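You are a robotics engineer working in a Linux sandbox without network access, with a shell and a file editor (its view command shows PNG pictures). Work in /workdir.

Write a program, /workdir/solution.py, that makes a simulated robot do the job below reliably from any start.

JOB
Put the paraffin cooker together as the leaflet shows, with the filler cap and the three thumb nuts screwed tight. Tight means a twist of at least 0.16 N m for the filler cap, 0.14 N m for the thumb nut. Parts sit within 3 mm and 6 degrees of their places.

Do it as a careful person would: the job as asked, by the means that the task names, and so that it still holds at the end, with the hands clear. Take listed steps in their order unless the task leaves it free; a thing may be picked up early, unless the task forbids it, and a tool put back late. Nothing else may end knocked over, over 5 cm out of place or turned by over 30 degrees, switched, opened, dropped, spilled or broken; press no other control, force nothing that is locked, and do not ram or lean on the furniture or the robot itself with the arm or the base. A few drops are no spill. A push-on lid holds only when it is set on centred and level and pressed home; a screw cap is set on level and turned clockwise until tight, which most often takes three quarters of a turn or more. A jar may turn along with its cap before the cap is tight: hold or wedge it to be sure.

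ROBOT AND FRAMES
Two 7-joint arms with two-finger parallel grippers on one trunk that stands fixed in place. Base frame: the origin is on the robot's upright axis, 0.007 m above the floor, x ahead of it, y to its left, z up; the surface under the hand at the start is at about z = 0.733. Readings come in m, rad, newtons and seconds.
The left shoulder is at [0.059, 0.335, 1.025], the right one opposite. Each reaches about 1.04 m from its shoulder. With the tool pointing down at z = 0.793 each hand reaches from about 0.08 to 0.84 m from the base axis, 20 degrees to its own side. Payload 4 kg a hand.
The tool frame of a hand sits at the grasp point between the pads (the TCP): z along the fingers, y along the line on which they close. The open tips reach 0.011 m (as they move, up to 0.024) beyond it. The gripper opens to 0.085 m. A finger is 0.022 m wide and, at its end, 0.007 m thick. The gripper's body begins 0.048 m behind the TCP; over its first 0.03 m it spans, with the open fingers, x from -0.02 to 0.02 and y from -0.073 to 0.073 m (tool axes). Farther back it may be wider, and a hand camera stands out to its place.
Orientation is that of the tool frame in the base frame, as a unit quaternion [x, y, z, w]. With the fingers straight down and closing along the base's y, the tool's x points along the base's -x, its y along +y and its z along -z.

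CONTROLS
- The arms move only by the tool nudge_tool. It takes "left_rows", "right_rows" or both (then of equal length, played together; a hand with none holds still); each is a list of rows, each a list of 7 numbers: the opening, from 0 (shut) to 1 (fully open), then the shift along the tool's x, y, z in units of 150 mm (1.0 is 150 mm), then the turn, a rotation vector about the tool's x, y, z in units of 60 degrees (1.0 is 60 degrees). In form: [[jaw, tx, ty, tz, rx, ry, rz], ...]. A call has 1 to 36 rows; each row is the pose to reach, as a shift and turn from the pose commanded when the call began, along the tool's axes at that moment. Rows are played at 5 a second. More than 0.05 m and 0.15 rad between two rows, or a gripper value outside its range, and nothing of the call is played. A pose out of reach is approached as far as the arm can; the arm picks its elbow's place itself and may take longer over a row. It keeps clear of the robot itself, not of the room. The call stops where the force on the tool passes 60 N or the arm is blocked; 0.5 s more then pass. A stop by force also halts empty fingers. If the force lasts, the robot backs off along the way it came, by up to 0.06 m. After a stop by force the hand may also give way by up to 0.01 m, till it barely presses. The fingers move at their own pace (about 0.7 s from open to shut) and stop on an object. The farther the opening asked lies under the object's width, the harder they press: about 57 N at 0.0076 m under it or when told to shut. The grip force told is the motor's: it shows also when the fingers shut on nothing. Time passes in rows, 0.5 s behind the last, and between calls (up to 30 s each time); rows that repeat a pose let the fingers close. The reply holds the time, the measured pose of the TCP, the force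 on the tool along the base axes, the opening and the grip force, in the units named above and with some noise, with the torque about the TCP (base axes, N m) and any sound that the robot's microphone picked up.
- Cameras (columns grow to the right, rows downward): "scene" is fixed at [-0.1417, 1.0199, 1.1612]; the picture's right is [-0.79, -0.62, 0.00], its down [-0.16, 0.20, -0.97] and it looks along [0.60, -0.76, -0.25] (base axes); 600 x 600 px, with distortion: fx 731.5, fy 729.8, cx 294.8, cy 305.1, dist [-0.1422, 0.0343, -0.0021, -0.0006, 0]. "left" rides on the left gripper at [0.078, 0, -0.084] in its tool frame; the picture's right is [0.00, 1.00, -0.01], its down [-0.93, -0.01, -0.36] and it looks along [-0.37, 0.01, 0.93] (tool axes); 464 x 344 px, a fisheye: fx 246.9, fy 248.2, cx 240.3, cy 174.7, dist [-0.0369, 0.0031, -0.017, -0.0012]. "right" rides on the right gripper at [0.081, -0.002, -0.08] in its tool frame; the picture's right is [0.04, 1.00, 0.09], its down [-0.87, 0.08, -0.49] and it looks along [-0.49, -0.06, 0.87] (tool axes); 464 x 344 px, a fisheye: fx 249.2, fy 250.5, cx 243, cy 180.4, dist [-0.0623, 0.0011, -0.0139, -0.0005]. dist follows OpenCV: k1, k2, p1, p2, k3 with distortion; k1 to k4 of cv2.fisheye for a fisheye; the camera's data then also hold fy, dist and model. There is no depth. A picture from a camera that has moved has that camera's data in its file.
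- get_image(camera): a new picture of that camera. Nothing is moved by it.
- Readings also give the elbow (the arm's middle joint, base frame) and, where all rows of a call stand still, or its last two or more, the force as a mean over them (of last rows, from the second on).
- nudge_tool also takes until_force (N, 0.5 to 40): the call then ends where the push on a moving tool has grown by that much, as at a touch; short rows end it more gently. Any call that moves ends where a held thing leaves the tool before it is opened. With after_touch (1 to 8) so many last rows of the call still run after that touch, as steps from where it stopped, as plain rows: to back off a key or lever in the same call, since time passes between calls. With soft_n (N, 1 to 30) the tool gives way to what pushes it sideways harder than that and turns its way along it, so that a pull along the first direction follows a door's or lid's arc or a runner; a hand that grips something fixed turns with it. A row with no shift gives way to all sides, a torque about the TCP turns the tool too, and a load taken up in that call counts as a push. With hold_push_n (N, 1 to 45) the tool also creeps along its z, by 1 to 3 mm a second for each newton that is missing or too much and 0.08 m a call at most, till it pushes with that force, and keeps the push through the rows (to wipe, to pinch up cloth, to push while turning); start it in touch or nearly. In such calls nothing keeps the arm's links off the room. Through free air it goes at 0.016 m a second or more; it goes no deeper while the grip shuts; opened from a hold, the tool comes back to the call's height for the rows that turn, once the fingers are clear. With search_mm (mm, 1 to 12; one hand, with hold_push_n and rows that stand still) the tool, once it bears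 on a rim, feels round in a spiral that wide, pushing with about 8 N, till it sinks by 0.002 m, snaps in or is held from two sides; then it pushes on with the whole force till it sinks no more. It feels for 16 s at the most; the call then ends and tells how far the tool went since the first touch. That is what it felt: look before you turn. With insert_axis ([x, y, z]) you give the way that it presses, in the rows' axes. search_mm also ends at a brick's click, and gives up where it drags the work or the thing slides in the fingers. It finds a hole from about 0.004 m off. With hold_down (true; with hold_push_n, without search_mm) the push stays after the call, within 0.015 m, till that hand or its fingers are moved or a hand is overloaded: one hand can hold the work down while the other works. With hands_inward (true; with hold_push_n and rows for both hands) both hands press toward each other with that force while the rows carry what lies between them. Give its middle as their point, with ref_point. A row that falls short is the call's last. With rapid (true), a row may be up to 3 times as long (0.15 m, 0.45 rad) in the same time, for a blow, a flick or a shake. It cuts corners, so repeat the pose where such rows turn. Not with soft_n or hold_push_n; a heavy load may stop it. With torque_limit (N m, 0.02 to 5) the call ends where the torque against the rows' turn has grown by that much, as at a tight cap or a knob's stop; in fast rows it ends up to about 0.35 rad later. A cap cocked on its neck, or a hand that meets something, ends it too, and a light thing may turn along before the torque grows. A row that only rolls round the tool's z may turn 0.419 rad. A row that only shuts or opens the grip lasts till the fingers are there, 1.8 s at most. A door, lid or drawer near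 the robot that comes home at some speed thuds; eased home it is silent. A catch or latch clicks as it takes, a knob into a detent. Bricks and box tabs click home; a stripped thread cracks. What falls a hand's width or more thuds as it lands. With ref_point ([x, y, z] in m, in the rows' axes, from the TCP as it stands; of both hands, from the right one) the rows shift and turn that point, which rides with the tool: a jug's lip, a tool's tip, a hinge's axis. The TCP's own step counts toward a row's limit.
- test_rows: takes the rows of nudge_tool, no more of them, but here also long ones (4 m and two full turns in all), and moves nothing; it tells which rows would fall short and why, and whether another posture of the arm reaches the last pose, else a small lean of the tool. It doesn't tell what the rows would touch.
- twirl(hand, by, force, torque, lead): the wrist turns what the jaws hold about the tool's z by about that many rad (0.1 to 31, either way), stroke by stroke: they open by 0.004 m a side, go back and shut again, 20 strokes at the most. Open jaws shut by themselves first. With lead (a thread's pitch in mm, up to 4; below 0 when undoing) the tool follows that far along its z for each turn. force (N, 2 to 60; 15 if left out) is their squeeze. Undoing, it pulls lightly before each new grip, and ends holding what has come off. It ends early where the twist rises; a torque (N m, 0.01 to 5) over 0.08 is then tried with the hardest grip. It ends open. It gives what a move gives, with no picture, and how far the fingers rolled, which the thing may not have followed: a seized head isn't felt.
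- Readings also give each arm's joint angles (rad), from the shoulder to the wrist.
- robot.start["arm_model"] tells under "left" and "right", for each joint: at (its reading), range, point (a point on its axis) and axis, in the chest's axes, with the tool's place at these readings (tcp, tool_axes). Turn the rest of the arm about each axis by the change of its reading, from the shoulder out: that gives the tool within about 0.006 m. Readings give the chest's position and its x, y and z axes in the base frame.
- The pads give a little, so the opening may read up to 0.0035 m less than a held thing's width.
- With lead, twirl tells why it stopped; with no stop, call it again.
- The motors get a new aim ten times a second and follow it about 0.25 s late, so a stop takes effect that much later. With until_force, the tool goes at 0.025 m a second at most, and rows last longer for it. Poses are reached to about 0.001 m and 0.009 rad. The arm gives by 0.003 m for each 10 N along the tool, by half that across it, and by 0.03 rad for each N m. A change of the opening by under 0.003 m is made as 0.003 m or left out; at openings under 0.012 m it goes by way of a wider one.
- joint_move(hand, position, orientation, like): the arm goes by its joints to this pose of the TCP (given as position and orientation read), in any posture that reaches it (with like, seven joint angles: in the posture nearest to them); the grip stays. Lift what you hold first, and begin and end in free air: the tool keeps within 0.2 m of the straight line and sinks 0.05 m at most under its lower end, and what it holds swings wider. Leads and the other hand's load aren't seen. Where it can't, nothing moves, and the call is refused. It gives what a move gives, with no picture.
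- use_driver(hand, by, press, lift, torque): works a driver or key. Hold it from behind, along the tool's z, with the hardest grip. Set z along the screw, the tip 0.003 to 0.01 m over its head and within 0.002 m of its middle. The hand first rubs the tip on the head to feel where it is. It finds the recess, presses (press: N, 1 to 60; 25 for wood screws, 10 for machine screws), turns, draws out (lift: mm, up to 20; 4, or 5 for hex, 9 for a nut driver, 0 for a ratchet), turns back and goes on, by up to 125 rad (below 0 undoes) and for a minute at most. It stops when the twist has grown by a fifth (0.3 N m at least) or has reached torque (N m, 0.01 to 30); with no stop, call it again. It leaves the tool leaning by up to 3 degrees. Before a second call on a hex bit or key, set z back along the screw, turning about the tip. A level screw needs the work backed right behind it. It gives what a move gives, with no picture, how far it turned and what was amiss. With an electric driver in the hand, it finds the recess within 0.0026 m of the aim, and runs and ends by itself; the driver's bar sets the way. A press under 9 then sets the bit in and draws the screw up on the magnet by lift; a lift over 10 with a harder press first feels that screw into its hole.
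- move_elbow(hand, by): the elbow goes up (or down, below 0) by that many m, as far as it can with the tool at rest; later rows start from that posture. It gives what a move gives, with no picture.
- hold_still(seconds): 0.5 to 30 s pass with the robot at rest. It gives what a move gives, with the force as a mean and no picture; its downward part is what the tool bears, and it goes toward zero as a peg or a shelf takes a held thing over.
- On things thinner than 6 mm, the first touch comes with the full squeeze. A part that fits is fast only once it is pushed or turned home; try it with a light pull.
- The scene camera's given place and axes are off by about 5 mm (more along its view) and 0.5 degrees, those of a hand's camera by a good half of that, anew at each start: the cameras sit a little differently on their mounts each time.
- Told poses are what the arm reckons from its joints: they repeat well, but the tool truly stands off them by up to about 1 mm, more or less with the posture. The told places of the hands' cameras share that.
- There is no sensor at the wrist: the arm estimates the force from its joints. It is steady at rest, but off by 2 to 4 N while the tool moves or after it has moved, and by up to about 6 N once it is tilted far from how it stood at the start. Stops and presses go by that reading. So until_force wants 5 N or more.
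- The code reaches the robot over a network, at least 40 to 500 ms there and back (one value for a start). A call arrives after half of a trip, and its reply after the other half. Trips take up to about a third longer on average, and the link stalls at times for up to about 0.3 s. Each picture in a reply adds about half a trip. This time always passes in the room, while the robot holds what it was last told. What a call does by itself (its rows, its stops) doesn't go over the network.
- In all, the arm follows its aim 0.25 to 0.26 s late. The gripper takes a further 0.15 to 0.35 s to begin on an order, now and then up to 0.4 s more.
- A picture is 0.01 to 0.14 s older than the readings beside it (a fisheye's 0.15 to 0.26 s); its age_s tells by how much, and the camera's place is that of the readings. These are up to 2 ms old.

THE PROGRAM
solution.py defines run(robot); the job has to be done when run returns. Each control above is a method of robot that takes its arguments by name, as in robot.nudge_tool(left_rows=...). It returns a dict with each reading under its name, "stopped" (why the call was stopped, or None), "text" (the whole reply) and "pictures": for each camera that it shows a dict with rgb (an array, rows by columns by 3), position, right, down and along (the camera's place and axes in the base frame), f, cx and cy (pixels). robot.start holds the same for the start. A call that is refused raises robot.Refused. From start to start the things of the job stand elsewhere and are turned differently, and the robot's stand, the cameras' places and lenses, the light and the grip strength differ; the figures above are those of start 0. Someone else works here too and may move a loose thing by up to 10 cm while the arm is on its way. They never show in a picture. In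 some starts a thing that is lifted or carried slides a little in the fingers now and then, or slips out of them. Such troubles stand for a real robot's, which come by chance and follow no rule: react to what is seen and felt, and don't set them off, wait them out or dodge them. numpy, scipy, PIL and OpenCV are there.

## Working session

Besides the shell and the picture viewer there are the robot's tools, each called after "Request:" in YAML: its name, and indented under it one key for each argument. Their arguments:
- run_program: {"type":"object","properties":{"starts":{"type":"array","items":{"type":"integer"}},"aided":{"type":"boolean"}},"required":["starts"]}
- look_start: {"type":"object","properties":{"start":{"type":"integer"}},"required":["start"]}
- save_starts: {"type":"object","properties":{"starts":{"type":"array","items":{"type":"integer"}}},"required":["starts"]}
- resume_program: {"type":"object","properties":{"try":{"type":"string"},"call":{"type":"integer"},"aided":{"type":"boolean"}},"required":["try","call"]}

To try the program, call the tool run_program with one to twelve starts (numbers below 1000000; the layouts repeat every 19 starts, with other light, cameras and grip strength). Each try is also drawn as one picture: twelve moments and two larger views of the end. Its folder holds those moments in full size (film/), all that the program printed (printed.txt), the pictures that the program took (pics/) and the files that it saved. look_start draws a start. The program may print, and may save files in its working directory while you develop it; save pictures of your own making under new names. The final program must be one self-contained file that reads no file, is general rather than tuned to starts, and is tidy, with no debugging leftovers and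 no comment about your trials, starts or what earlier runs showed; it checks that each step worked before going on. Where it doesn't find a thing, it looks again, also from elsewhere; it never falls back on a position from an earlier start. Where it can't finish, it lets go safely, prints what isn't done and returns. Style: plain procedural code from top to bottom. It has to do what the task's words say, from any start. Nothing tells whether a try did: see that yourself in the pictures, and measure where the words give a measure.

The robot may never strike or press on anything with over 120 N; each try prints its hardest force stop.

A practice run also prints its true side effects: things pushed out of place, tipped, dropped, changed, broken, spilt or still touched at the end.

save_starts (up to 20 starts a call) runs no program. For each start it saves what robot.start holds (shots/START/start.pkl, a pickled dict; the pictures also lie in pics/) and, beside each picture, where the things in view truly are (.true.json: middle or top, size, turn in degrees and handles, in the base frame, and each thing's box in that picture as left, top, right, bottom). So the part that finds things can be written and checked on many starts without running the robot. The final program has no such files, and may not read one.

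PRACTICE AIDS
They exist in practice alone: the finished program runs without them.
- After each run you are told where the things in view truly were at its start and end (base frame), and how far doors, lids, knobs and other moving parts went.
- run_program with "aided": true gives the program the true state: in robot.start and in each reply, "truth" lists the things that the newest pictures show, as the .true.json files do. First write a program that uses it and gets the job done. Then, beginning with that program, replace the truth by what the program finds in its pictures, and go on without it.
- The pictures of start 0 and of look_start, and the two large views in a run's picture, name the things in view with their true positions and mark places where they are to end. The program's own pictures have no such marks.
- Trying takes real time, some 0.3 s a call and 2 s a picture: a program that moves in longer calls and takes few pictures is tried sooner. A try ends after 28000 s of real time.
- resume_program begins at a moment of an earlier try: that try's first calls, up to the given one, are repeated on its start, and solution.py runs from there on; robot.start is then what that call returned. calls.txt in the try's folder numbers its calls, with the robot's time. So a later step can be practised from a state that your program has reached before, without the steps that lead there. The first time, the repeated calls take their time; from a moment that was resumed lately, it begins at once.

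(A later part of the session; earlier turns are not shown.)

```bash
cd /workdir; cat dev/src/f_look.py; cat dev/tr.sh dev/lines.sh; cat dev/logger.py
```

```text
# ---------------------------------------------------------------- looking

# Rows of camera stations over the table: x, height and lean.
SURVEYS = (((0.44, 0.33, 0.1), (0.58, 0.35, 0.4), (0.72, 0.44, 0.6)),
           ((0.38, 0.30, 0.1), (0.51, 0.31, 0.3), (0.64, 0.31, 0.45), (0.76, 0.33, 0.6)))
BEHIND_CAMERA = frame([-0.08, 0, 0.084])


def look_from(job, hand, pose):
    travel(job, hand, pose)
    return snapshot(job, hand)


def survey(job, stations):
    """Pictures of the whole table, and the pairs of them that were taken side by side."""
    views, pairs = [], []
    for hand in HANDS:
        park(job, OTHER[hand])
        job.jaw[hand] = FULL_OPENING
        for number, (x, above, lean) in enumerate(stations):
            row = [look_from(job, hand, frame([x, y, job.table + above], attitude(0, lean)) @ BEHIND_CAMERA)
                   for y in SIDE[hand] * np.linspace(0.55, 0.05, 6)[::(-1) ** number]]
            views += row
            pairs += zip(row, row[1:])
        if hand not in job.mount:
            mounts = np.array([inverse(view.read) @ view.told for view in views if view.hand == hand])
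            job.mount[hand] = frame(np.median(mounts[:, :3, 3], axis=0),
                                    Rotation.from_matrix(mounts[:, :3, :3]).mean().as_matrix())
    return views, pairs


def round_about(job, hand, point, rolls):
    """Poses with the fingers at a point, as nearly straight down as the arm can, and the wrist rolled by each angle."""
    yaw = outward(job, hand, point)
    over = min((frame(point - 0.1 * lean * heading(yaw), attitude(yaw, lean)) for lean in LEANS),
               key=lambda pose: strain(job, hand, shifted(pose, 0.04 * UP)) + 5 * pose[2, 2])
    return [over @ spun(roll) for roll in rolls]


def look_at_tank(job, hand):
    """Three pictures from over the tank, with the wrist rolled between them."""
    park(job, OTHER[hand])
    point = job.tank[:3, 3] + 0.22 * UP - 0.035 * heading(outward(job, hand, job.tank[:3, 3]))
    views = []
    for pose, opening in zip(round_about(job, hand, point, (-1.5, 0, 1.5)), (FULL_OPENING, 0.05, 0.02)):
        if not job.held[hand]:
            job.jaw[hand] = opening
        views.append(look_from(job, hand, pose))
    return views


def examine(job, part):
    """Takes a close look at what may be a part, and finds out how it rests."""
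    shape, point = job.shapes[part.kind], middle(job, part)
    hand = nearer_hand(point)
    park(job, OTHER[hand])
    job.jaw[hand] = FULL_OPENING
    asides = [0.07 * heading(outward(job, hand, point) + angle) for angle in np.radians(range(45, 360, 90))]
    views = with_hues([look_from(job, hand, overhead(job, hand, point, 0.15, aside)) for aside in asides])
    base = apply(part.pose, shape.skin)[:, 2].min() - job.table
    rests = [shifted(pose, (job.table + z) * UP)
             for z in FLOORS if abs(z - base) < 0.016 for group in stances(shape) for pose in group]
    for _ in range(3):
        places = (middle(job, part) + 0.0015 * job.chance.normal(size=(len(rests), 3))) * (1, 1, 0)
        size_up(job, views, part, [part.pose, *map(shifted, rests, places)], len(views), (7, 5, 3, 2, 1.5))
    part.score *= stands_out(job, views, part)


def search_parts(job, views):
    """Seeks all parts that are not on the cooker: the large ones first, doubtful and fallen ones from close by."""
    maps, kinds, parts = {}, list(COUNTS), []
    for group in (kinds[:6], kinds[6:]):
        parts += [part for kind in group if missing(job, kind) for part in laid_out(job, views, kind, maps)]
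        for part in sorted(parts, key=lambda part: -part.score):
            sure = part.score > LEAST_SUPPORT[part.kind] + 0.05 and part.kind not in job.dropped & set(THREADS)
            if sure and missing(job, part.kind) and has_room(job, part):
                note(job, part)
    maps, views = {}, with_hues(views)
    parts += [part for kind in kinds if missing(job, kind) for part in fallen(job, views, kind, maps)]
    for part in parts:
        part.score *= stands_out(job, views, part) / LEAST_SUPPORT[part.kind] if missing(job, part.kind) else 0
    parts = sorted((part for part in parts if part.score > 0.3), key=lambda part: part.score)
    for _ in range(10):
        parts = [part for part in parts if missing(job, part.kind) and has_room(job, part)]
        if parts:
            part = parts.pop()
            examine(job, part)
            if part.score > LEAST_SUPPORT[part.kind] * (1 - 0.05 * job.setbacks):
                note(job, part)


def take_stock(job):
    """Finds the tank, the loose parts and what else stands about; looks twice if a thing is missing."""
    views, pairs = [], []
    for stations in SURVEYS:
        more_views, more_pairs = survey(job, stations)
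        views, pairs = views + more_views, pairs + more_pairs
        score, pose = search_tank(job, views, [job.table] if job.calibrated else TABLE_LEVELS)
        if score < 0.25:
            continue
        job.tank = pose
        close = look_at_tank(job, "right")
        if job.calibrated:
            see_tank(job, "right", close)
        else:
            close += look_at_tank(job, "left")
            far = [view for hand in HANDS for view in best_views(
                job, [view for view in views if view.hand == hand], pose[:3, 3] + 0.06 * UP, count=5)[::2]]
            for _ in range(2):
                job.tank = facing(job, close, job.tank)
                job.calibrated = calibrate(job, close + far) > 0.5
            if not job.calibrated:
                continue
            job.table = job.tank[2, 3]
        views += close
        job.loose, job.clutter, job.spots = [], find_clutter(job, pairs), bare_spots(job, views)
        job.clutter = job.clutter[gaps(job.clutter, obstacles(job, clutter=False)) > 0.02]
        search_parts(job, views)
        if not any(missing(job, kind) for kind in COUNTS):
            break
    if score < 0.25 or not job.calibrated:
        raise Trouble("the tank is not to be seen")


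def see_tank(job, hand, views):
    """Corrects the tank's pose by the views. Tells whether they show it about where it was."""
    part, spread = job.held[hand], (0.003, 0.003, 0.0003, 0, 0, 0.02)
    blockers = placed_shape(job.shapes[part.kind], measured(job, hand) @ part.pose).solids if part else ()
    shape, marks, tries = cooker_shape(job), marks_shape(job, 0.02), []
    for x, y in [(0, 0), *around(0.006, range(0, 360, 60)), *around(0.012, range(0, 360, 30))]:
        guess = shifted(job.tank, (x, y, job.table - job.tank[2, 3]))
        tries.append(locate(job, views, shape, guess, spread, (6, 4, 3), blockers))
        if support(tries[-1][1]) > 1.4 * LEAST_SUPPORT["tank"]:
            break
    pose = max(tries, key=lambda result: support(result[1]))[0]
    pose = max((pose @ spun(angle) for angle in np.radians(range(-15, 16))),
               key=lambda turned: borne_out(job, views, marks, turned, blockers))
    pose, matches = locate(job, views, shape, pose, spread, (3, 2, 1.5), blockers)
    if support(matches) > LEAST_SUPPORT["tank"]:
        job.tank = pose
    return support(matches) > LEAST_SUPPORT["tank"]


def seek_tank(job, hand):
    views = look_at_tank(job, hand)
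    score, pose = search_tank(job, views, [job.table])
    if score < LEAST_SUPPORT["tank"]:
        raise Trouble("the tank is no longer where it was")
    job.tank = pose
    see_tank(job, hand, views)


def overhead(job, hand, point, above, aside=(0, 0, 0)):
    """A pose with the camera this far above and aside of the point, as nearly as the arm can, and the point in sight."""
    out, options = heading(outward(job, hand, point)), []
    for back in np.linspace(-0.5, 1, 16):
        eye = point + aside + above * (UP - back * out)
        for lean in (-0.3, -0.15, *LEANS):
            pose = frame(eye, attitude(bearing(out), lean)) @ BEHIND_CAMERA
            slant = lean + np.arctan((eye - point) @ out / above)
            if -0.2 < slant < 0.47:
                effort = max(strain(job, hand, shifted(pose, up * UP)) for up in (0, 0.04))
                options.append((20 * abs(back) + abs(slant - 0.4) + min(effort, 100), pose))
    return cheapest(options)[1]


def check_around(job, hand, point):
    """Looks whether the large things round a point still stand where they did."""
    view = look_from(job, hand, overhead(job, hand, point, 0.32))
    things = [(cooker_shape(job), job.tank, ())]
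    things += [(job.shapes[part.kind], part.pose, standing(job, part)) for part in job.loose]
    for shape, pose, blockers in things:
        if girth(shape) > 0.02 and norm((pose[:3, 3] - point)[:2]) < 0.2 + girth(shape):
            found, matches = locate(job, [view], shape, pose, (0.002, 0.002, 0.001, 0, 0, 0.02), (3, 2), blockers)
            if matches[0] and matches[0].share > 0.5 and support(matches) < 0.55 * LEAST_SUPPORT[shape.name]:
                raise Trouble(f"the {shape.name} is no longer where it was")


def see_loose(job, part, views):
    """Corrects a loose part's pose by close views."""
    spread = (0.003, 0.003, 0.002, *freedom(part))
    views, share = (views, 0.85) if upright(part.pose) else (with_hues(views), 0.5)
    part.pose, matches = locate(job, views, job.shapes[part.kind], part.pose, spread, (5, 4, 3, 2, 1.5),
                                standing(job, part))
    if min(support(matches), 1.3 * support(matches[-1:]) if matches[-1] else 1) < share * LEAST_SUPPORT[part.kind]:
        raise Trouble(f"the {part.kind} is no longer where it was")


def slid(part, values):
    """The held part's pose in the tool's axes after a shift and a turn about the middle of the pads."""
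    pads = frame(0.017 * UP)
    return nudged(pads, values) @ inverse(pads) @ part.pose


def leeway(kind):
    """How far a held part may slide and swing; it does not leave the pads."""
    slack = 8 if GRIPS[kind][1] else 1
    return np.array([0.003, 0.0003, 0.003, 0.006 * slack, 0.06, 0.006 * slack])


def see_held(job, hand, view):
    """Tells whether the part sits in the fingers as it is thought to. A large one is followed where it swings."""
    part, back = job.held[hand], inverse(job.mount[hand] @ job.fix[hand])
    shape, least, spread = job.shapes[part.kind], LEAST_SUPPORT[part.kind], leeway(part.kind)
    if girth(shape) < 0.04:
        return abs(max(np.arange(-0.01, 0.0101, 0.0005), key=lambda x: support(
            [match_edges(job, view, shape, back @ shifted(part.pose, (x, 0, 0)), 2.0)]))) < 0.0022

    def fitted(start):
        values, matches = fit(job, [(view, shape)], lambda v, *_: back @ slid(part, start + v), spread, (7, 5, 3, 2, 1.5))
        return support(matches), slid(part, start + values)

    score, found = fitted(np.zeros(6))
    if score < 1.5 * least:
        tries = [fitted(start) for start in 1.5 * spread * job.chance.normal(size=(60, 6))]
        score, found = max(tries + [(score + 0.06, found)], key=lambda result: result[0])
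    if score > least:
        part.pose = found
    return score > least


def see_shown(job, part, views, holders):
    """Corrects how a part sits in the fingers by the other hand's views of it, with the tool at these poses."""
    spot, spread = holders[0][:3, 3], leeway(part.kind)
    holder = {id(view): pose for view, pose in zip(views, holders)}

    def fitted(start):
        def place(values, view, _):
            error = nudged(frame(spot), values[6:]) @ frame(-spot)
            return inverse(camera(job, view)) @ error @ holder[id(view)] @ slid(part, values[:6])
        values, matches = fit(job, [(view, job.shapes[part.kind]) for view in views], place,
                              [*spread, 0.001, 0.001, 0.0001, 0.005, 0.005, 0.005], (7, 5, 3, 2, 1.5),
                              start=np.append(start, np.zeros(6)))
        return support(matches) * sum(len(m.points) for m in matches if m), support(matches), slid(part, values[:6])

    starts = [np.zeros(6), *(1.5 * spread * job.chance.normal(size=(60, 6)))]
    _, score, found = max(map(fitted, starts), key=lambda result: result[0])
    if score < 0.3:
        raise Trouble(f"the {part.kind} does not sit in the fingers as it should")
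    part.pose = found


def inspect(job, hand):
    """Shows the held part to the other hand's camera, from two sides, unless the fingers would hide it."""
    part, other = job.held[hand], OTHER[hand]
    if height(job.shapes[part.kind]) < 0.02:
        return
    spot, yaw = np.array([0.42, 0, 1.14]), SIDE[hand] * np.pi / 2
    reach = np.hypot(*apply(part.pose, job.shapes[part.kind].skin)[:, :2].T).max()
    views, holders = [], []
    for roll in (0.1, 2.95):
        travel(job, hand, frame(spot, attitude(-SIDE[hand] * roll)))
        if not views:
            job.jaw[other] = FULL_OPENING
            travel(job, other, frame(spot - (reach + 0.05) * heading(yaw) - 0.085 * UP, attitude(yaw, 1.8)))
        views.append(snapshot(job, other))
        holders.append(measured(job, hand))
        mask_fingers(job, views[-1], clear_mask(job, views[-1]), holders[-1], job.reply[hand + "_opening"])
    park(job, other)
    see_shown(job, part, views, holders)
# usage: tr.sh run before [max]
grep -v "^right_\|^left_\|^chest\|^left joints\|^right joints" /workdir/runs/$1/dbg.txt | grep -m ${3:-1} -B $2 -E "${4:-TROUBLE|REFUSED}" | sed -E "s/ t[0-9]+ W[0-9]+//; s/the force on the tool changed by as much as was asked.*/FORCE/; s/; the commanded pose.*//; s/  +/ /g; s/, /,/g" | cut -c1-260
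# usage: lines.sh run fromcall tocall [excludepattern]
awk -v a=$2 -v b=$3 '{if(match($0,/^   #[0-9]+/)){n=substr($0,5,RLENGTH-4)+0}} n>=a&&n<=b' /workdir/runs/$1/dbg.txt | grep -E "^(   |==|TROUBLE|REFUSED|DROPPED)" | grep -vE "${4:-zzzz}" | sed -E "s/ t[0-9]+ W[0-9]+//; s/the force on the tool changed by as much as was asked.*/FORCE/; s/; the commanded pose.*//; s/ hand out of reach, approached as far as the arm can//; s/ \(1 is at the shoulder\)//; s/  +/ /g; s/, /,/g; s/ Tz [-0-9.]+//" | cut -c1-210


# ---- dev logging
import pickle as _pk, time as _tm, sys as _sys, traceback as _tb
np.set_printoptions(precision=4,suppress=True,linewidth=200)
T0=_tm.time(); LOG=[]; CALLS=[0]; STATES={}; JOB=[]; TRUTH=[]; LASTV=[-1,0]
OUT=open('dbg.txt','w')
def dbg(*a): print(*a,file=OUT,flush=True)
def six(T): return np.r_[T[:3,3]*1e3,np.degrees(Rotation.from_matrix(T[:3,:3]).as_rotvec())].round(1)
def dif(A,B): return ' '.join('%.1f'%x for x in np.r_[(A-B)[:3,3]*1e3,np.degrees(Rotation.from_matrix(A[:3,:3]@B[:3,:3].T).as_rotvec())]).replace('-0.0','0').replace(' 0.0',' 0').join('[]')
def stack():
    f=_sys._getframe(2); n=[]
    while f:
        if f.f_globals is globals() and f.f_code.co_name[0] not in '_<': n.append(f.f_code.co_name)
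        f=f.f_back
    return n
def state(job,full=False): return _pk.dumps({k:v for k,v in vars(job).items() if k not in('robot','reply','shapes') and (full or k!='clutter')})
class _Robot:
    def __init__(s,r): s.r=r; s.start=r.start; s.Refused=r.Refused
    def __getattr__(s,n):
        def _f(**k):
            try: r=getattr(s.r,n)(**k)
            except s.Refused as e: dbg('REFUSED',n,e,stack()); raise
            CALLS[0]+=1
            if r.get('truth') and (not TRUTH or TRUTH[-1][2]!=r['truth']): TRUTH.append((CALLS[0],len(LOG),r['truth']))
            return r
        return _f
def snapshot(job,h):
    rep=job.robot.get_image(camera=h); pic=rep['pictures'][h]
    q=dict(pic); q.pop('rgb'); q['png']=cv2.imencode('.png',pic['rgb'])[1]
    q.update(tag='/'.join(stack()[:3]),hand=h,tools={k:measured(job,k) for k in HANDS},openings={k:job.reply[k+'_opening'] for k in HANDS},clock=job.reply['clock'],state=state(job),call=CALLS[0])
    LOG.append(q)
    v=make_view(h,pic,measured(job,h),job.reply[h+'_opening']); v.n=len(LOG)-1
    return v
def extra(r):
    return {k:str(v).replace('stopped in ','')[:100] for k,v in r.items() if not (k in('text','pictures','truth','clock','arm_model') or k.startswith(('left_','right_','chest','stopped in')) or 'allow a turn' in k or v is None)}
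def st(job,h,tag='',*more):
    r=job.reply
    dbg(f"   #{CALLS[0]} {tag} {h[0]} t{r['clock']:.0f} W{_tm.time()-T0:.0f} p",r[h+'_position'],'F',r[h+'_ft_force'],'Tz',r[h+'_ft_torque'][2],'w',r[h+'_opening'],*more,extra(r) or '')
def _wrap(name):
    def _deco(f):
        g=globals()[name]; globals()[name]=lambda *a,**k: f(g,*a,**k)
    return _deco
@_wrap('play')
def _p(g,job,hand,poses,**k):
    ok=None
    try: ok=g(job,hand,poses,**k); return ok
    finally:
        s=stack()
        if not ok or 'survey' not in s: st(job,hand,'/'.join([n for n in s if n!='move'][:2]),'e',((measured(job,hand)-poses[-1])[:3,3]*1e3).round(1),'' if ok else 'SHORT')
        if ok is False and not job.reply['stopped']: dbg(job.reply['text'][-300:],job.reply[hand+'_joint angles'],dif(measured(job,hand),poses[-1]))
@_wrap('locate')
def _l(g,job,views,shape,guess,*a):
    pose,m=g(job,views,shape,guess,*a); s=stack()
    if s[0].startswith(('see_','check','look_at_seat')) and tuple(a[1])!=(6,4,3) and (s[0]!='look_at_seat' or LASTV[0]!=views[0].n or support(m)>LASTV[1]+0.02) and not (s[0]=='look_at_seat' and LASTV.__setitem__(slice(None),[views[0].n,support(m)])): dbg('  ',s[0],shape.name,[v.n for v in views],dif(pose,guess),'%.2f'%support(m),[round(support([k]),2) for k in m],[len(k.points) if k else 0 for k in m])
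    return pose,m
@_wrap('see_held')
def _h(g,job,hand,view,*a):
    part=job.held[hand]; before=part.pose.copy(); t=_tm.time()
    ok=None
    try: ok=g(job,hand,view,*a); return ok
    finally:
        back=inverse(job.mount[hand]@job.fix[hand]); big=difference(part.pose,before)
        dbg('   see_held',part.kind,view.n,dif(part.pose,before),*['%.2f'%support([match_edges(job,view,job.shapes[part.kind],back@p,2.0)]) for p in (before,part.pose)],'%.1fs'%(_tm.time()-t),'SLID' if big[0]>0.002 else '','' if ok else 'ALARM')
@_wrap('inspect')
def _i(g,job,hand):
    part=job.held[hand]; before=part.pose.copy(); t=_tm.time(); dbg('== inspect',CALLS[0],len(LOG))
    g(job,hand); dbg('   INSPECTED',part.kind,len(LOG)-2,dif(part.pose,before),'%.0fs'%(_tm.time()-t))
@_wrap('take_stock')
def _t(g,job):
    dbg('== take_stock',CALLS[0],len(LOG)); old=list(job.loose); tank=job.tank
    g(job); dbg('   tank',six(job.tank),dif(job.tank,tank),'size %.3f'%job.size,[six(f) for f in job.fix.values()],'MISSING' if any(missing(job,k) for k in COUNTS) else '',[k for k in COUNTS if missing(job,k)])
    for p in job.loose:
        if not any(q.kind==p.kind and difference(p.pose,q.pose)[0]<0.005 for q in old): dbg('     ',p.kind,six(p.pose),'%.2f'%p.score)
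def _noted(name):
    @_wrap(name)
    def _f(g,job,*a):
        if name in('fit_part','screw','let_go'): STATES[CALLS[0]]=state(job,True)
        dbg('==',name,CALLS[0],len(LOG),*[getattr(x,'kind',None) or (x if isinstance(x,(str,float)) else 'lean %.2f'%np.arccos(-x[2,2]*.9999999) if isinstance(x,np.ndarray) and x.shape==(4,4) else '') for x in a])
        try: return g(job,*a)
        except Trouble as e: dbg('TROUBLE in',name,e); raise
for _n in ('fit_part','pick','put','screw','turn_tank','let_go','seek_tank','free','set_aside'): _noted(_n)
@_wrap('examine')
def _e(g,job,part):
    b=part.pose; s=part.score; g(job,part); dbg('   EXAMINED',part.kind,len(LOG)-2,middle(job,part).round(3),part.pose[:3,2].round(2),dif(part.pose,b),'%.2f -> %.2f'%(s,part.score))
@_wrap('swing')
def _s(g,job,hand,goal):
    ok=g(job,hand,goal); st(job,hand,'swing/'+stack()[0],job.reply[hand+'_joint angles'],'' if ok else 'NOSWING'); return ok
@_wrap('new_job')
def _j(g,robot): JOB.append(g(robot)); return JOB[0]
def _guard(g,robot):
    try: g(_Robot(robot))
    except BaseException: dbg(_tb.format_exc()); raise
    finally:
        STATES[CALLS[0]]=state(JOB[0],True); dbg('END',_tm.time()-T0); _pk.dump((LOG,dict(states=STATES,truth=TRUTH)),open('log.pkl','wb'))
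```

```bash
cd /workdir/dev; sh tr.sh 020_start106 8 2 "did not get" | cut -c1-260; echo ------; for r in 95 96 102 104 113; do echo == $r; sh tr.sh 020_start$r 4 1 "did not get" | cut -c1-260; done
```

```text
 #162 swing/park r p [0.4609,0.2715,0.9398] F [-0.6,-0.6,-0.7] Tz 0.1 w 0.02 [1.607,1.068,0.424,1.29,1.225,0.969,-2.22] NOSWING {'right hand out of reach,approached as far as the arm can': 'row 1 (row 1: the arm would meet the other arm; short by 0.007 m and 0
 #163 travel/park r p [0.4612,0.2714,0.9399] F [-0.8,-0.6,-0.6] Tz 0.08 w 0.02 e [ 161.2 891.4 -140.1] SHORT {'right hand out of reach,approached as far as the arm can': 'row 1 (row 1: the arm would meet the other arm; short by 0.004 m and 0.0 rad)'}
t hand out of reach,approached as far as the arm can: row 1 (row 1: the arm would meet the other arm; short by 0.004 m and 0.0 rad)
 #164 rise/swing r p [0.4612,0.2712,0.9409] F [-0.9,-0.6,-0.8] Tz 0.1 w 0.02 e [ 0. -0.2 -135.2] SHORT {'right hand out of reach,approached as far as the arm can': 'row 1 (row 1: the arm would meet the other arm; short by 0.034 m and 0.0 rad)'}
t hand out of reach,approached as far as the arm can: row 1 (row 1: the arm would meet the other arm; short by 0.034 m and 0.0 rad)
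 #164 swing/travel r p [0.4612,0.2712,0.9409] F [-0.9,-0.6,-0.8] Tz 0.1 w 0.02 [1.607,1.066,0.424,1.29,1.225,0.97,-2.22] NOSWING {'right hand out of reach,approached as far as the arm can': 'row 1 (row 1: the arm would meet the other arm; short by 0.034 m and 
 #165 travel/park r p [0.4612,0.2712,0.9408] F [-0.9,-0.7,-0.9] Tz 0.09 w 0.02 e [ 161.2 891.2 -139.2] SHORT {'right hand out of reach,approached as far as the arm can': 'row 1 (row 1: the arm would meet the other arm; short by 0.004 m and 0.0 rad)'}
t hand out of reach,approached as far as the arm can: row 1 (row 1: the arm would meet the other arm; short by 0.004 m and 0.0 rad)
TROUBLE in screw the right arm did not get where it should
--
 #166 swing/park r p [0.4612,0.2712,0.9409] F [-0.9,-0.7,-0.9] Tz 0.11 w 0.02 [1.607,1.066,0.424,1.29,1.225,0.97,-2.22] NOSWING {'right hand out of reach,approached as far as the arm can': 'row 1 (row 1: the arm would meet the other arm; short by 0.034 m and 0
 #167 travel/park r p [0.4612,0.2712,0.9409] F [-0.9,-0.6,-0.9] Tz 0.09 w 0.02 e [ 161.2 891.2 -139.1] SHORT {'right hand out of reach,approached as far as the arm can': 'row 1 (row 1: the arm would meet the other arm; short by 0.004 m and 0.0 rad)'}
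t hand out of reach,approached as far as the arm can: row 1 (row 1: the arm would meet the other arm; short by 0.004 m and 0.0 rad)
 #168 rise/swing r p [0.4612,0.2712,0.9409] F [-0.9,-0.6,-0.8] Tz 0.09 w 0.02 e [ 0. 0. -135.2] SHORT {'right hand out of reach,approached as far as the arm can': 'row 1 (row 1: the arm would meet the other arm; short by 0.034 m and 0.0 rad)'}
t hand out of reach,approached as far as the arm can: row 1 (row 1: the arm would meet the other arm; short by 0.034 m and 0.0 rad)
 #168 swing/travel r p [0.4612,0.2712,0.9409] F [-0.9,-0.6,-0.8] Tz 0.09 w 0.02 [1.607,1.066,0.424,1.29,1.225,0.97,-2.22] NOSWING {'right hand out of reach,approached as far as the arm can': 'row 1 (row 1: the arm would meet the other arm; short by 0.034 m and
 #169 travel/park r p [0.4612,0.2712,0.9409] F [-0.8,-0.7,-0.9] Tz 0.11 w 0.02 e [ 161.2 891.2 -139.1] SHORT {'right hand out of reach,approached as far as the arm can': 'row 1 (row 1: the arm would meet the other arm; short by 0.004 m and 0.0 rad)'}
t hand out of reach,approached as far as the arm can: row 1 (row 1: the arm would meet the other arm; short by 0.004 m and 0.0 rad)
TROUBLE in let_go the right arm did not get where it should
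------
== 95
REFUSED joint_move it found no way there; nothing moved ['swing','travel','reach_cooker','screw','persist','assemble','run']
 #615 swing/travel r p [0.3002,-0.62,1.0799] F [-0.6,0.2,0.9] Tz -0.01 w 0.0605 [-0.84,0.155,0.054,1.578,-0.012,1.407,0.047] NOSWING 
 #616 travel/reach_cooker r p [0.3939,-0.2809,0.9717] F [0.3,-0.4,-0.8] Tz -0.1 w 0.0276 e [ -87.9 -316.1 110.5] SHORT {'right hand out of reach,approached as far as the arm can': 'row 15 (row 15: joint 4 at its end (1 is at the shoulder); short by 0.017 m and
reach,approached as far as the arm can: row 15 (row 15: joint 4 at its end (1 is at the shoulder); short by 0.017 m and 0.035 rad)
TROUBLE in screw the right arm did not get where it should
== 96
nd out of reach,approached as far as the arm can: row 1 (row 1: the arm would meet the other arm; short by 0.037 m and 0.0 rad)
 #724 swing/travel r p [0.4148,0.047,0.943] F [2.2,-1.2,-1.6] Tz -0.13 w 0.0276 [1.206,0.977,-0.309,1.503,1.281,1.756,-2.578] NOSWING {'right hand out of reach,approached as far as the arm can': 'row 1 (row 1: the arm would meet the other arm; short by 0.037 m
 #725 travel/park r p [0.4148,0.0469,0.943] F [2.2,-1.2,-1.5] Tz -0.13 w 0.0276 e [ 114.8 666.9 -137. ] SHORT {'right hand out of reach,approached as far as the arm can': 'row 1 (row 1: the arm would meet the other arm; short by 0.006 m and 0.0 rad)'}
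nd out of reach,approached as far as the arm can: row 1 (row 1: the arm would meet the other arm; short by 0.006 m and 0.0 rad)
TROUBLE in screw the right arm did not get where it should
== 102
of reach,approached as far as the arm can: row 1 (row 1: joint 7 at its end (1 is at the shoulder); short by 0.032 m and 0.0 rad)
 #350 swing/travel r p [0.6932,-0.089,0.894] F [-1.4,1.2,0.8] Tz 0.0 w 0.0605 [0.918,1.304,1.705,1.236,1.59,-1.55,-3.061] NOSWING {'right hand out of reach,approached as far as the arm can': 'row 1 (row 1: joint 7 at its end (1 is at the shoulder); short by 0.
 #351 travel/look_from r p [0.6932,-0.089,0.8941] F [-1.4,1.4,0.7] Tz -0.01 w 0.0605 e [-0.2 0.3 8.4] SHORT {'right hand out of reach,approached as far as the arm can': 'row 3 (row 3: joint 7 at its end (1 is at the shoulder); short by 0.0 m and 0.087 rad)'}
of reach,approached as far as the arm can: row 3 (row 3: joint 7 at its end (1 is at the shoulder); short by 0.0 m and 0.087 rad)
TROUBLE in fit_part the right arm did not get where it should
== 104
REFUSED joint_move it found no way there; nothing moved ['swing','travel','reach_cooker','screw','persist','assemble','run']
 #937 swing/travel l p [0.3002,0.6197,1.0797] F [2.8,-1.6,1.9] Tz 0.05 w 0.085 [-0.869,0.157,0.014,1.578,0.0,1.407,0.03] NOSWING 
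 #938 travel/reach_cooker l p [0.3048,0.3222,0.9913] F [3.3,0.4,0.6] Tz 0.36 w 0.0281 e [ -6.2 375.8 122.6] SHORT {'left hand out of reach,approached as far as the arm can': "row 13 (row 13: the arm would meet the robot's body; short by 0.011 m and 0.017 rad)"
: 0.0601
TROUBLE in screw the left arm did not get where it should
== 113
REFUSED joint_move it found no way there; nothing moved ['swing','travel','reach_cooker','screw','persist','assemble','run']
 #668 swing/travel r p [0.3001,-0.6201,1.0827] F [0.6,0.5,-1.3] Tz 0.04 w 0.0205 [-0.894,0.159,-0.014,1.566,0.003,1.419,0.031] NOSWING 
 #669 travel/reach_cooker r p [0.3031,-0.2861,0.9927] F [2.2,0.0,-0.7] Tz -0.01 w 0.0285 e [ -4.4 -410.8 121.3] SHORT {'right hand out of reach,approached as far as the arm can': 'row 14 (row 14: joint 4 at its end (1 is at the shoulder); short by 0.01 m and 0
 reach,approached as far as the arm can: row 14 (row 14: joint 4 at its end (1 is at the shoulder); short by 0.01 m and 0.017 rad)
TROUBLE in screw the right arm did not get where it should
```

```bash
cd /workdir/dev; sh lines.sh 020_start106 135 162 "see_|check" | cut -c1-200; echo; sh lines.sh 020_start96 706 723 "see_|check" | cut -c1-200
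```

```text
 #135 reach_cooker/screw l p [0.6102,0.1156,0.8556] F [1.3,-1.4,0.3] w 0.0393 e [-0.6 0.7 0.3] 
 #137 reach_cooker/screw l p [0.6118,0.1147,0.8305] F [0.2,-0.6,-1.0] w 0.0393 e [ 1.1 -0. 0.3] 
 #138 set_jaw/close_on l p [0.6114,0.1152,0.8301] F [0.4,1.2,-0.8] w 0.0289 e [-0.4 0.5 -0.4] 
 #139 screw/persist l p [0.6105,0.1141,0.8299] F [0.3,0.6,-0.1] w 0.0289 e [-0.2 -0.6 -0.3] 
 #140 screw/persist l p [0.6102,0.1154,0.83] F [-0.7,-1.7,-1.0] w 0.0387 e [-0.5 0.7 -0.2] 
 #141 set_jaw/close_on l p [0.6104,0.1148,0.8305] F [-0.6,-2.9,0.2] w 0.0289 e [ 0.2 -0.6 0.5] 
 #142 screw/persist l p [0.6117,0.1151,0.8296] F [1.7,-2.8,-0.9] w 0.0289 e [ 1. 0.4 -0.6] 
 #143 screw/persist l p [0.6101,0.1141,0.8311] F [0.6,-1.5,-0.4] w 0.0387 e [-0.6 -0.6 0.9] 
 #144 set_jaw/close_on l p [0.6103,0.1154,0.8309] F [-0.2,0.6,-1.0] w 0.0291 e [ 0.2 1.3 -0.2] 
 #145 screw/persist l p [0.6104,0.1144,0.8299] F [-1.4,0.6,0.7] w 0.0291 e [-0.3 -0.3 -0.3] 
 #146 screw/persist l p [0.6111,0.1139,0.8303] F [0.9,-0.1,-0.3] w 0.0395 e [ 0.4 -0.8 0.1] 
 #147 set_jaw/close_on l p [0.6109,0.114,0.8301] F [0.5,-0.5,-0.9] w 0.0291 e [-0.2 0.1 -0.2] 
 #148 screw/persist l p [0.6113,0.1153,0.8293] F [1.7,-4.3,0.0] w 0.0291 e [ 0.6 0.6 -0.9] 
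 #149 screw/persist l p [0.6104,0.1142,0.8316] F [-0.1,-1.4,-0.3] w 0.0395 e [-0.3 -0.5 1.4] 
 #150 set_jaw/close_on l p [0.6104,0.1148,0.8317] F [-0.7,0.8,0.6] w 0.0291 e [0. 0.6 0.1] 
 #151 screw/persist l p [0.6091,0.114,0.8309] F [-0.3,-2.6,-0.6] w 0.0289 e [-1.6 -0.7 0.7] SHORT {'stopped': 'row 6 (left hand): the torque grew by the amount asked
 #152 screw/persist l p [0.6109,0.1154,0.8304] F [2.1,0.4,0.6] w 0.0387 e [0.2 0.7 0.2] 
 #153 set_jaw/close_on l p [0.6105,0.1137,0.8307] F [1.2,-3.3,0.8] w 0.0291 e [-0.4 -1.7 0.3] 
 #154 screw/persist l p [0.6113,0.1134,0.8305] F [0.8,-0.9,0.8] w 0.0289 e [ 0.6 -1.3 0.3] SHORT {'stopped': 'row 3 (left hand): the torque grew by the amount asked
 #155 screw/persist l p [0.6105,0.1153,0.8301] F [1.4,-0.5,-1.2] w 0.0387 e [-0.2 0.6 -0.1] 
 #156 set_jaw/close_on l p [0.61,0.114,0.8305] F [1.0,-2.5,-0.6] w 0.0291 e [-0.5 -1.3 0.4] 
 #157 screw/persist l p [0.6115,0.1135,0.8307] F [0.4,-0.8,0.0] w 0.0291 e [ 0.8 -1.2 0.5] SHORT {'stopped': 'row 3 (left hand): the torque grew by the amount asked
 #158 screw/persist l p [0.6104,0.1146,0.83] F [0.5,-0.4,-0.4] w 0.0395 e [-0.3 -0.1 -0.2] 
 #159 rise/screw l p [0.6097,0.1143,0.86] F [0.8,0.0,0.3] w 0.0395 e [-0.7 -0.3 0. ] 
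 #160 set_jaw/screw r p [0.5285,0.2749,0.8954] F [-0.4,-1.1,-1.2] w 0.02 e [0. 0. 0.] 
 #161 screw/persist r p [0.4609,0.2707,0.9149] F [0.1,-1.0,-1.1] w 0.02 e [-0.3 -0.4 0.7] 
 #162 rise/swing r p [0.4609,0.2715,0.9398] F [-0.6,-0.6,-0.7] w 0.02 e [ 0. 0.8 -136.3] SHORT {'right': 'row 1 (row 1: the arm would meet the other arm; short by 0.007 m and 0.0 rad)'}
 #162 swing/park r p [0.4609,0.2715,0.9398] F [-0.6,-0.6,-0.7] w 0.02 [1.607,1.068,0.424,1.29,1.225,0.969,-2.22] NOSWING {'right': 'row 1 (row 1: the arm would meet the other arm; short by 0.007 m and

 #706 screw/persist l p [0.5112,-0.1454,0.9405] F [0.0,-0.8,0.8] w 0.0329 e [ 0.5 -0.5 0.5] 
 #707 set_jaw/close_on l p [0.5105,-0.1454,0.9402] F [-2.1,-1.1,0.6] w 0.0231 e [-0.7 0. -0.3] 
 #708 screw/persist l p [0.5113,-0.145,0.9403] F [0.9,0.7,-0.6] w 0.0217 e [ 0.6 -0.1 0.3] SHORT {'stopped': 'row 7 (left hand): the torque grew by the amount asked
 #709 screw/persist l p [0.5109,-0.1455,0.9395] F [-0.2,0.5,0.6] w 0.0329 e [ 0.2 -0.6 -0.5] 
 #710 set_jaw/close_on l p [0.5103,-0.1455,0.9395] F [-2.6,0.1,0.4] w 0.0227 e [-0.6 0. 0. ] 
 #711 screw/persist l p [0.5112,-0.1435,0.9398] F [-1.4,-0.4,1.3] w 0.022 e [ 0.5 1.4 -0.2] SHORT {'stopped': 'row 3 (left hand): the torque grew by the amount asked
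 #712 screw/persist l p [0.5099,-0.1459,0.9402] F [2.3,-0.2,-0.5] w 0.0329 e [-0.8 -1. 0.2] 
 #713 set_jaw/close_on l p [0.5103,-0.1457,0.9403] F [1.9,-0.1,-0.1] w 0.0231 e [0.4 0.2 0.1] 
 #714 screw/persist l p [0.5104,-0.1449,0.9401] F [-0.2,0.1,0.0] w 0.0217 e [-0.3 0. 0.1] SHORT {'stopped': 'row 3 (left hand): the torque grew by the amount asked
 #715 screw/persist l p [0.5097,-0.1457,0.9396] F [0.3,-0.5,1.6] w 0.0329 e [-1. -0.8 -0.4] 
 #716 set_jaw/close_on l p [0.5102,-0.1454,0.94] F [-0.1,-1.0,1.3] w 0.0231 e [0.5 0.3 0.4] 
 #717 screw/persist l p [0.5111,-0.1438,0.9401] F [-0.9,0.5,1.7] w 0.022 e [0.4 1.1 0.1] SHORT {'stopped': 'row 2 (left hand): the torque grew by the amount asked
 #718 screw/persist l p [0.5104,-0.1463,0.9401] F [-0.1,0.9,0.8] w 0.0329 e [-0.3 -1.4 0.1] 
 #719 rise/screw l p [0.5099,-0.1457,0.9702] F [0.6,-0.8,-0.1] w 0.0329 e [-0.5 0.6 0.1] 
 #720 set_jaw/screw r p [0.4727,0.0123,0.8538] F [2.3,-1.9,-1.9] w 0.0276 e [0. 0. 0.] 
 #721 screw/persist r p [0.415,0.0473,0.8726] F [2.1,-0.9,-2.3] w 0.0276 e [ 0. 0.3 -0.3] 
 #722 rise/swing r p [0.4153,0.0466,0.9418] F [2.6,-1.6,-2.3] w 0.0276 e [ 0.3 -0.7 -147.9] SHORT {'right': 'row 2 (row 2: the arm would meet the other arm; short by 0.003 m and 0.0 rad)'}
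 #722 swing/park r p [0.4153,0.0466,0.9418] F [2.6,-1.6,-2.3] w 0.0276 [1.204,0.977,-0.311,1.504,1.281,1.752,-2.58] NOSWING {'right': 'row 2 (row 2: the arm would meet the other arm; short by 0.003 m 
 #723 travel/park r p [0.4148,0.0469,0.9429] F [2.2,-1.3,-1.6] w 0.0276 e [ 114.8 666.9 -137.1] SHORT {'right': 'row 1 (row 1: the arm would meet the other arm; short by 0.005 m and 0.0 rad)'}
```

```bash
cd /workdir/dev; sh lines.sh 020_start95 604 616 "see_|check" | cut -c1-200; echo; sh lines.sh 020_start104 926 938 "see_|check" | cut -c1-200;  echo; sh lines.sh 020_start113 657 669 "see_|check" | cut -c1-200; echo;  sh lines.sh 020_start102 338 350 "see_|check" | cut -c1-200
```

```text
 #604 travel/reach_cooker l p [0.5956,0.072,0.9549] F [0.5,-0.1,0.7] w 0.0119 e [-0.5 0.1 0.2] 
 #606 reach_cooker/turn_tank l p [0.5967,0.0715,0.9546] F [1.5,1.6,-0.5] w 0.0119 e [ 0.7 -0.5 0. ] 
 #608 reach_cooker/turn_tank l p [0.5961,0.0727,0.9145] F [3.1,0.7,0.4] w 0.0119 e [ 0.3 0.7 -0.3] 
 #609 set_jaw/turn_tank l p [0.596,0.0724,0.9147] F [3.2,0.1,0.0] w 0.0056 e [-0.1 -0.3 0.2] 
 #610 turn_tank/arranged l p [0.6212,0.0027,0.9148] F [-0.5,-0.1,0.4] w 0.0056 e [-0.5 -0.6 0. ] 
 #611 set_jaw/turn_tank l p [0.622,0.0039,0.9149] F [2.9,1.6,1.2] w 0.0119 e [0.8 1.2 0.1] 
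 #612 rise/turn_tank l p [0.6212,0.0032,0.9547] F [0.1,2.5,-0.4] w 0.0119 e [-0.8 -0.7 -0.2] 
 #614 rise/swing l p [0.6207,0.0044,1.063] F [1.0,0.5,2.5] w 0.0119 e [ -0.5 1.2 -10.9] SHORT {'left': 'row 3 (row 3: joint 4,6 at its end; short by 0.011 m and 0.0 rad)'}
 #615 swing/park l p [0.3001,0.62,1.08] F [2.1,0.0,-0.6] w 0.0119 [-0.874,0.157,0.014,1.576,-0.007,1.408,0.042] 
REFUSED joint_move it found no way there; nothing moved ['swing','travel','reach_cooker','screw','persist','assemble','run']
 #615 swing/travel r p [0.3002,-0.62,1.0799] F [-0.6,0.2,0.9] w 0.0605 [-0.84,0.155,0.054,1.578,-0.012,1.407,0.047] NOSWING 
 #616 travel/reach_cooker r p [0.3939,-0.2809,0.9717] F [0.3,-0.4,-0.8] w 0.0276 e [ -87.9 -316.1 110.5] SHORT {'right': 'row 15 (row 15: joint 4 at its end; short by 0.017 m and 0.035 rad)'}
TROUBLE in screw the right arm did not get where it should
== let_go 616 207

 #926 put/fit_part r p [0.5419,-0.0762,0.9449] F [1.5,0.8,-1.8] w 0.0226 e [-0.8 -0.8 -0.2] 
 #927 put/fit_part r p [0.5436,-0.0753,0.9418] F [1.5,-0.2,-3.0] w 0.0226 e [ 0.9 0.1 -0.3] 
 #928 put/fit_part r p [0.5425,-0.075,0.9407] F [1.8,0.8,-1.8] w 0.0226 e [-0.2 0.4 0.6] 
 #929 lower/put r p [0.5417,-0.0755,0.9275] F [0.0,0.6,-0.6] w 0.0222 e [-1. -0.1 2.7] SHORT {'stopped': 'row 8 (right hand): FORCE
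 #930 set_jaw/release r p [0.5427,-0.0756,0.9274] F [-0.5,0.0,-0.6] w 0.0312 e [ 1. -0.1 -0.1] 
 #931 travel/look_at_seat r p [0.5421,-0.0756,0.9434] F [-0.5,0.2,-2.8] w 0.0312 e [-0.6 0. 0. ] 
 #932 travel/look_from r p [0.5434,-0.0756,0.9627] F [0.7,0.4,-0.9] w 0.0601 e [ 0.6 -0.4 0.4] 
 #934 travel/look_from r p [0.5424,-0.0746,0.962] F [1.9,1.7,-1.8] w 0.0601 e [-0.4 0.6 -0.3] 
 look_at_seat nut [358,359] [-0.8 0.5 -2.2 -0.3 1.0 0] 0.72 [0.69,0.72] [97,97]
== screw 935 360 nut nut
 #936 rise/swing r p [0.5425,-0.0751,1.0731] F [1.4,-0.1,-1.7] w 0.0601 e [ 0.1 -0.5 0.1] 
 #937 swing/park r p [0.2996,-0.6197,1.0802] F [1.2,-0.1,-1.9] w 0.0601 [-0.881,0.155,0.0,1.58,0.002,1.405,0.033] 
REFUSED joint_move it found no way there; nothing moved ['swing','travel','reach_cooker','screw','persist','assemble','run']
 #937 swing/travel l p [0.3002,0.6197,1.0797] F [2.8,-1.6,1.9] w 0.085 [-0.869,0.157,0.014,1.578,0.0,1.407,0.03] NOSWING 
 #938 travel/reach_cooker l p [0.3048,0.3222,0.9913] F [3.3,0.4,0.6] w 0.0281 e [ -6.2 375.8 122.6] SHORT {'left': "row 13 (row 13: the arm would meet the robot's body; short by 0.011 m and 0.017 rad)
TROUBLE in screw the left arm did not get where it should
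== let_go 938 360

 #657 put/fit_part l p [0.4845,0.2528,0.9474] F [-1.7,1.1,0.7] w 0.0217 e [0.9 0.1 0.6] 
 #658 put/fit_part l p [0.483,0.2526,0.9438] F [-2.1,1.9,1.3] w 0.0217 e [-0.6 -0.1 0. ] 
 #659 put/fit_part l p [0.4839,0.2529,0.9411] F [-3.6,2.7,0.5] w 0.0217 e [ 0.3 0.2 -0.7] 
 #660 lower/put l p [0.4834,0.253,0.9319] F [-1.5,2.1,2.7] w 0.0217 e [-0.2 0.3 4.9] SHORT {'stopped': 'row 8 (left hand): FORCE
 #661 set_jaw/release l p [0.4834,0.253,0.9319] F [-2.0,2.0,2.4] w 0.0289 e [0. 0. 0.] 
 #662 travel/look_at_seat l p [0.4831,0.2526,0.9477] F [-3.0,2.0,2.7] w 0.0289 e [-0.3 -0.4 -0.2] 
 #663 travel/look_from l p [0.4845,0.2528,0.9613] F [-2.7,0.5,1.9] w 0.06 e [0.4 0.1 0. ] 
 #665 travel/look_from l p [0.4839,0.2528,0.9616] F [-1.9,0.8,0.8] w 0.06 e [-0.2 0.1 0.3] 
 look_at_seat nut [232,233] [0.1 0 0 -0.5 0.3 0] 0.67 [0.74,0.56] [79,79]
== screw 666 234 nut nut
 #667 rise/swing l p [0.4835,0.2532,1.0829] F [-3.4,2.9,1.4] w 0.06 e [-0.4 0.4 -0. ] 
 #668 swing/park l p [0.2994,0.6203,1.0836] F [-1.5,1.1,2.0] w 0.06 [-0.956,0.162,-0.086,1.56,0.012,1.424,0.017] 
REFUSED joint_move it found no way there; nothing moved ['swing','travel','reach_cooker','screw','persist','assemble','run']
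 #668 swing/travel r p [0.3001,-0.6201,1.0827] F [0.6,0.5,-1.3] w 0.0205 [-0.894,0.159,-0.014,1.566,0.003,1.419,0.031] NOSWING 
 #669 travel/reach_cooker r p [0.3031,-0.2861,0.9927] F [2.2,0.0,-0.7] w 0.0285 e [ -4.4 -410.8 121.3] SHORT {'right': 'row 14 (row 14: joint 4 at its end; short by 0.01 m and 0.017 rad)'}
TROUBLE in screw the right arm did not get where it should
== let_go 669 234

 #339 put/fit_part r p [0.7166,-0.0814,0.872] F [0.5,-1.3,0.2] w 0.012 e [-0.6 -0. -0.3] 
 #341 put/fit_part r p [0.7171,-0.0817,0.8675] F [-1.1,-0.6,2.3] w 0.012 e [ 0.2 -0.2 -0.8] 
 #342 put/fit_part r p [0.7172,-0.0813,0.8665] F [-0.9,0.2,1.5] w 0.012 e [0.3 0.2 1.2] 
 #343 put/fit_part r p [0.7173,-0.0812,0.8629] F [0.3,1.1,3.1] w 0.012 e [ 0.4 0.3 -0.4] 
 #344 lower/put r p [0.7172,-0.0816,0.8445] F [-0.5,-0.8,2.3] w 0.012 e [ 0.3 -0.1 5.8] SHORT {'stopped': 'row 13 (right hand): FORCE
 #345 set_jaw/release r p [0.7168,-0.0824,0.8447] F [0.5,-0.5,1.9] w 0.0187 e [-0.4 -0.8 0.2] 
 #346 travel/look_at_seat r p [0.7168,-0.0824,0.8682] F [-0.9,-0.5,0.6] w 0.0187 e [ 0. 0. -0.5] 
 #347 travel/look_from r p [0.6928,-0.0889,0.914] F [-0.5,-0.4,-0.1] w 0.0605 e [-0.6 0.4 0.5] 
 #349 travel/look_from r p [0.6932,-0.0892,0.8883] F [-2.2,-1.8,1.1] w 0.0605 e [-0.2 0.1 4.5] SHORT {'right': 'row 15 (row 15: joint 7 at its end; short by 0.002 m and 0.14 rad)'}
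 #350 rise/swing r p [0.6932,-0.089,0.894] F [-1.4,1.2,0.8] w 0.0605 e [ 0. 0.2 -182.2] SHORT {'right': 'row 1 (row 1: joint 7 at its end; short by 0.032 m and 0.0 rad)'}
 #350 swing/travel r p [0.6932,-0.089,0.894] F [-1.4,1.2,0.8] w 0.0605 [0.918,1.304,1.705,1.236,1.59,-1.55,-3.061] NOSWING {'right': 'row 1 (row 1: joint 7 at its end; short by 0.032 m and 0.0 rad)'}
```

```bash
cd /workdir/dev; for r in 101 99 100 110; do echo == $r; sh tr.sh 020_start$r 7 1 "did not close" | cut -c1-200; done; for r in 104 113; do echo == $r; sh tr.sh 020_start$r 6 1 "met something beside" | cut -c1-200; done; sh tr.sh 020_start99 5 1 "met something on" | cut -c1-200
```

```text
== 101
 #622 set_jaw/close_on r p [0.7237,-0.006,0.9367] F [-1.6,-1.4,-2.1] Tz 0.08 w 0.0236 e [-0.4 0.8 -0.2] 
 #623 screw/persist r p [0.7168,0.0071,0.9372] F [-0.9,-1.2,-0.4] Tz 0.06 w 0.0236 e [ 0.5 -1.8 0.8] 
 #624 screw/persist r p [0.7239,-0.0052,0.9355] F [-0.3,-2.6,-2.1] Tz 0.16 w 0.0332 e [-0.2 1.4 -0.9] 
 #625 set_jaw/close_on r p [0.7245,-0.0051,0.9355] F [2.3,-1.2,-2.7] Tz 0.03 w 0.0219 e [0.6 0.1 0. ] 
 #626 screw/persist r p [0.7154,0.0115,0.9355] F [4.0,2.3,-1.6] Tz 0.07 w 0.0219 e [-0.9 2.6 -0.9] 
 #627 screw/persist r p [0.7246,-0.0095,0.9372] F [-1.0,-1.8,-2.9] Tz 0.09 w 0.034 e [ 0.5 -2.9 0.8] 
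 #628 set_jaw/close_on r p [0.7258,-0.0107,0.9419] F [-1.1,-3.3,-1.3] Tz -0.03 w 0.0 e [ 1.2 -1.2 4.7] SHORT {'stopped': 'row 2 (right hand): the held thing left the tool
TROUBLE in screw the fingers did not close on the nut
== 99
rip_force: 0.1
 #754 set_jaw/close_on r p [0.6938,-0.0353,0.9237] F [-3.8,-2.4,-0.8] Tz -0.02 w 0.022 e [-2. 0.5 -0.6] 
 #755 screw/persist r p [0.6964,-0.0413,0.9248] F [2.4,-8.2,1.0] Tz -0.22 w 0.022 e [ 4.6 -9.8 0.5] SHORT 
rce: 81.1
 #756 screw/persist r p [0.6952,-0.0347,0.9237] F [-0.6,1.4,-1.3] Tz 0.07 w 0.0325 e [-2.8 9.9 -0.6] SHORT 
 #757 set_jaw/close_on r p [0.6923,-0.0272,0.928] F [-1.2,8.2,2.8] Tz 0.02 w 0.0 e [-2.9 7.5 4.3] SHORT 
e: 71.1
TROUBLE in screw the fingers did not close on the nut
== 100
 #738 set_jaw/close_on l p [0.6861,0.0016,0.9297] F [-0.7,-0.1,0.6] Tz 0.19 w 0.0226 e [-0.5 0.7 -0.8] 
 #739 screw/persist l p [0.688,0.0048,0.9299] F [1.2,1.3,0.0] Tz -0.4 w 0.0207 e [-3. -4.8 -0.4] SHORT {'stopped': 'row 3 (left hand): the torque grew by the amount asked
 #740 screw/persist l p [0.6864,0.0019,0.931] F [0.9,1.6,0.7] Tz 0.16 w 0.0326 e [-0.3 0.3 0.7] 
 #741 set_jaw/close_on l p [0.6862,0.0019,0.9306] F [0.7,0.6,0.6] Tz 0.24 w 0.0226 e [-0.2 0. -0.4] 
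 #742 screw/persist l p [0.6869,0.0028,0.9361] F [-0.6,2.2,6.5] Tz 0.05 w 0.0 e [-4.1 -6.8 5.8] SHORT {'stopped': 'row 2 (left hand): the torque grew by the amount asked
 #743 screw/persist l p [0.6868,0.0028,0.9359] F [0.5,0.3,0.7] Tz 0.06 w 0.0318 e [-0.1 0. -0.2] 
 #744 set_jaw/close_on l p [0.6868,0.0028,0.9361] F [1.2,-0.2,1.0] Tz 0.08 w 0.0 e [0. 0. 0.2] 
TROUBLE in screw the fingers did not close on the nut
== 110
orce: 0.1
 #720 set_jaw/close_on r p [0.6856,-0.063,0.931] F [3.4,1.6,-0.1] Tz -0.09 w 0.0228 e [ 2.2 -0.4 -0.4] 
 #721 screw/persist r p [0.6895,-0.0746,0.9306] F [6.0,-6.4,1.4] Tz -0.15 w 0.0228 e [ 4.3 -10.2 1.3] SHORT 
rce: 93.3
 #722 screw/persist r p [0.6807,-0.058,0.9282] F [-0.9,0.2,-0.9] Tz -0.09 w 0.0323 e [-6.4 10.9 -1.1] SHORT 
23
 #723 set_jaw/close_on r p [0.6844,-0.0591,0.929] F [5.7,2.8,0.0] Tz -0.06 w 0.0188 e [ 3.7 -1.1 0.8] 
TROUBLE in screw the fingers did not close on the nut
== 104
 check_around tank [183] [-0.2 -0.3 -0.2 0 0 -0.1] 0.57 [0.57] [1092]
 #556 travel/look_from r p [0.2761,0.0444,0.8312] F [1.8,1.0,-0.1] Tz 0.2 w 0.0371 e [-0.3 -0. -0.6] 
 #558 travel/look_from r p [0.315,0.1138,0.8182] F [0.7,-1.0,-3.7] Tz 0.18 w 0.0371 e [-0.6 -0.4 1.3] 
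 see_loose nut [184,185] [-0.6 -0.6 0.2 0 0 0] 0.73 [0.77,0.66] [74,90]
 #560 pick/fit_part r p [0.315,0.1139,0.7719] F [2.4,0.4,-0.4] Tz 0.11 w 0.0371 e [ 0. 0.3 -0.4] 
 #561 pick/fit_part r p [0.3148,0.1135,0.7673] F [0.2,1.2,-2.8] Tz 0.08 w 0.0371 e [-0.2 -0.1 7. ] SHORT {'stopped': 'row 4 (right hand): FORCE
TROUBLE in pick the fingers met something beside the nut
== 113
 check_around tank [183] [-0.6 -0.4 -0.3 0 0 0.2] 0.64 [0.64] [573]
 #552 travel/look_from l p [0.2767,0.3435,0.8696] F [-5.3,2.4,1.5] Tz 0.07 w 0.0357 e [-0.7 0.2 0.3] 
 #554 travel/look_from l p [0.369,0.3469,0.8265] F [-4.0,2.6,3.0] Tz 0.16 w 0.0357 e [ 0. 0.1 -0.2] 
 see_loose nut [184,185] [-0.3 -0.8 -0.3 0 0 0] 0.78 [0.69,0.78] [44,77]
 #556 pick/fit_part l p [0.3689,0.3459,0.7938] F [-2.5,0.8,2.6] Tz 0.05 w 0.0357 e [ 0.2 -0.1 0.4] 
 #557 pick/fit_part l p [0.369,0.3458,0.7846] F [-2.3,1.3,1.0] Tz 0.19 w 0.0357 e [ 0.3 -0.2 3.2] SHORT {'stopped': 'row 5 (left hand): FORCE
TROUBLE in pick the fingers met something beside the nut
 see_tank tank [54] [0.1 0.1 0.1 0 0 -2.7] 0.76 [0.76] [844]
 #133 reach_cooker/screw l p [0.7595,0.1619,0.9253] F [0.1,-0.7,2.5] Tz 0.11 w 0.02 e [-0.6 0.1 -0.2] 
 see_tank tank [55] [0.0 0 0.1 0 0 0] 0.78 [0.78] [808]
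 #135 reach_cooker/screw l p [0.7672,0.1215,0.9018] F [0.8,0.3,1.4] Tz -0.25 w 0.02 e [-7.9 18.5 11.2] SHORT {'left hand out of reach,approached as far as the arm can': 'row 11 (row 11: joint 4 at its
609
TROUBLE in screw the fingers met something on the cooker
```

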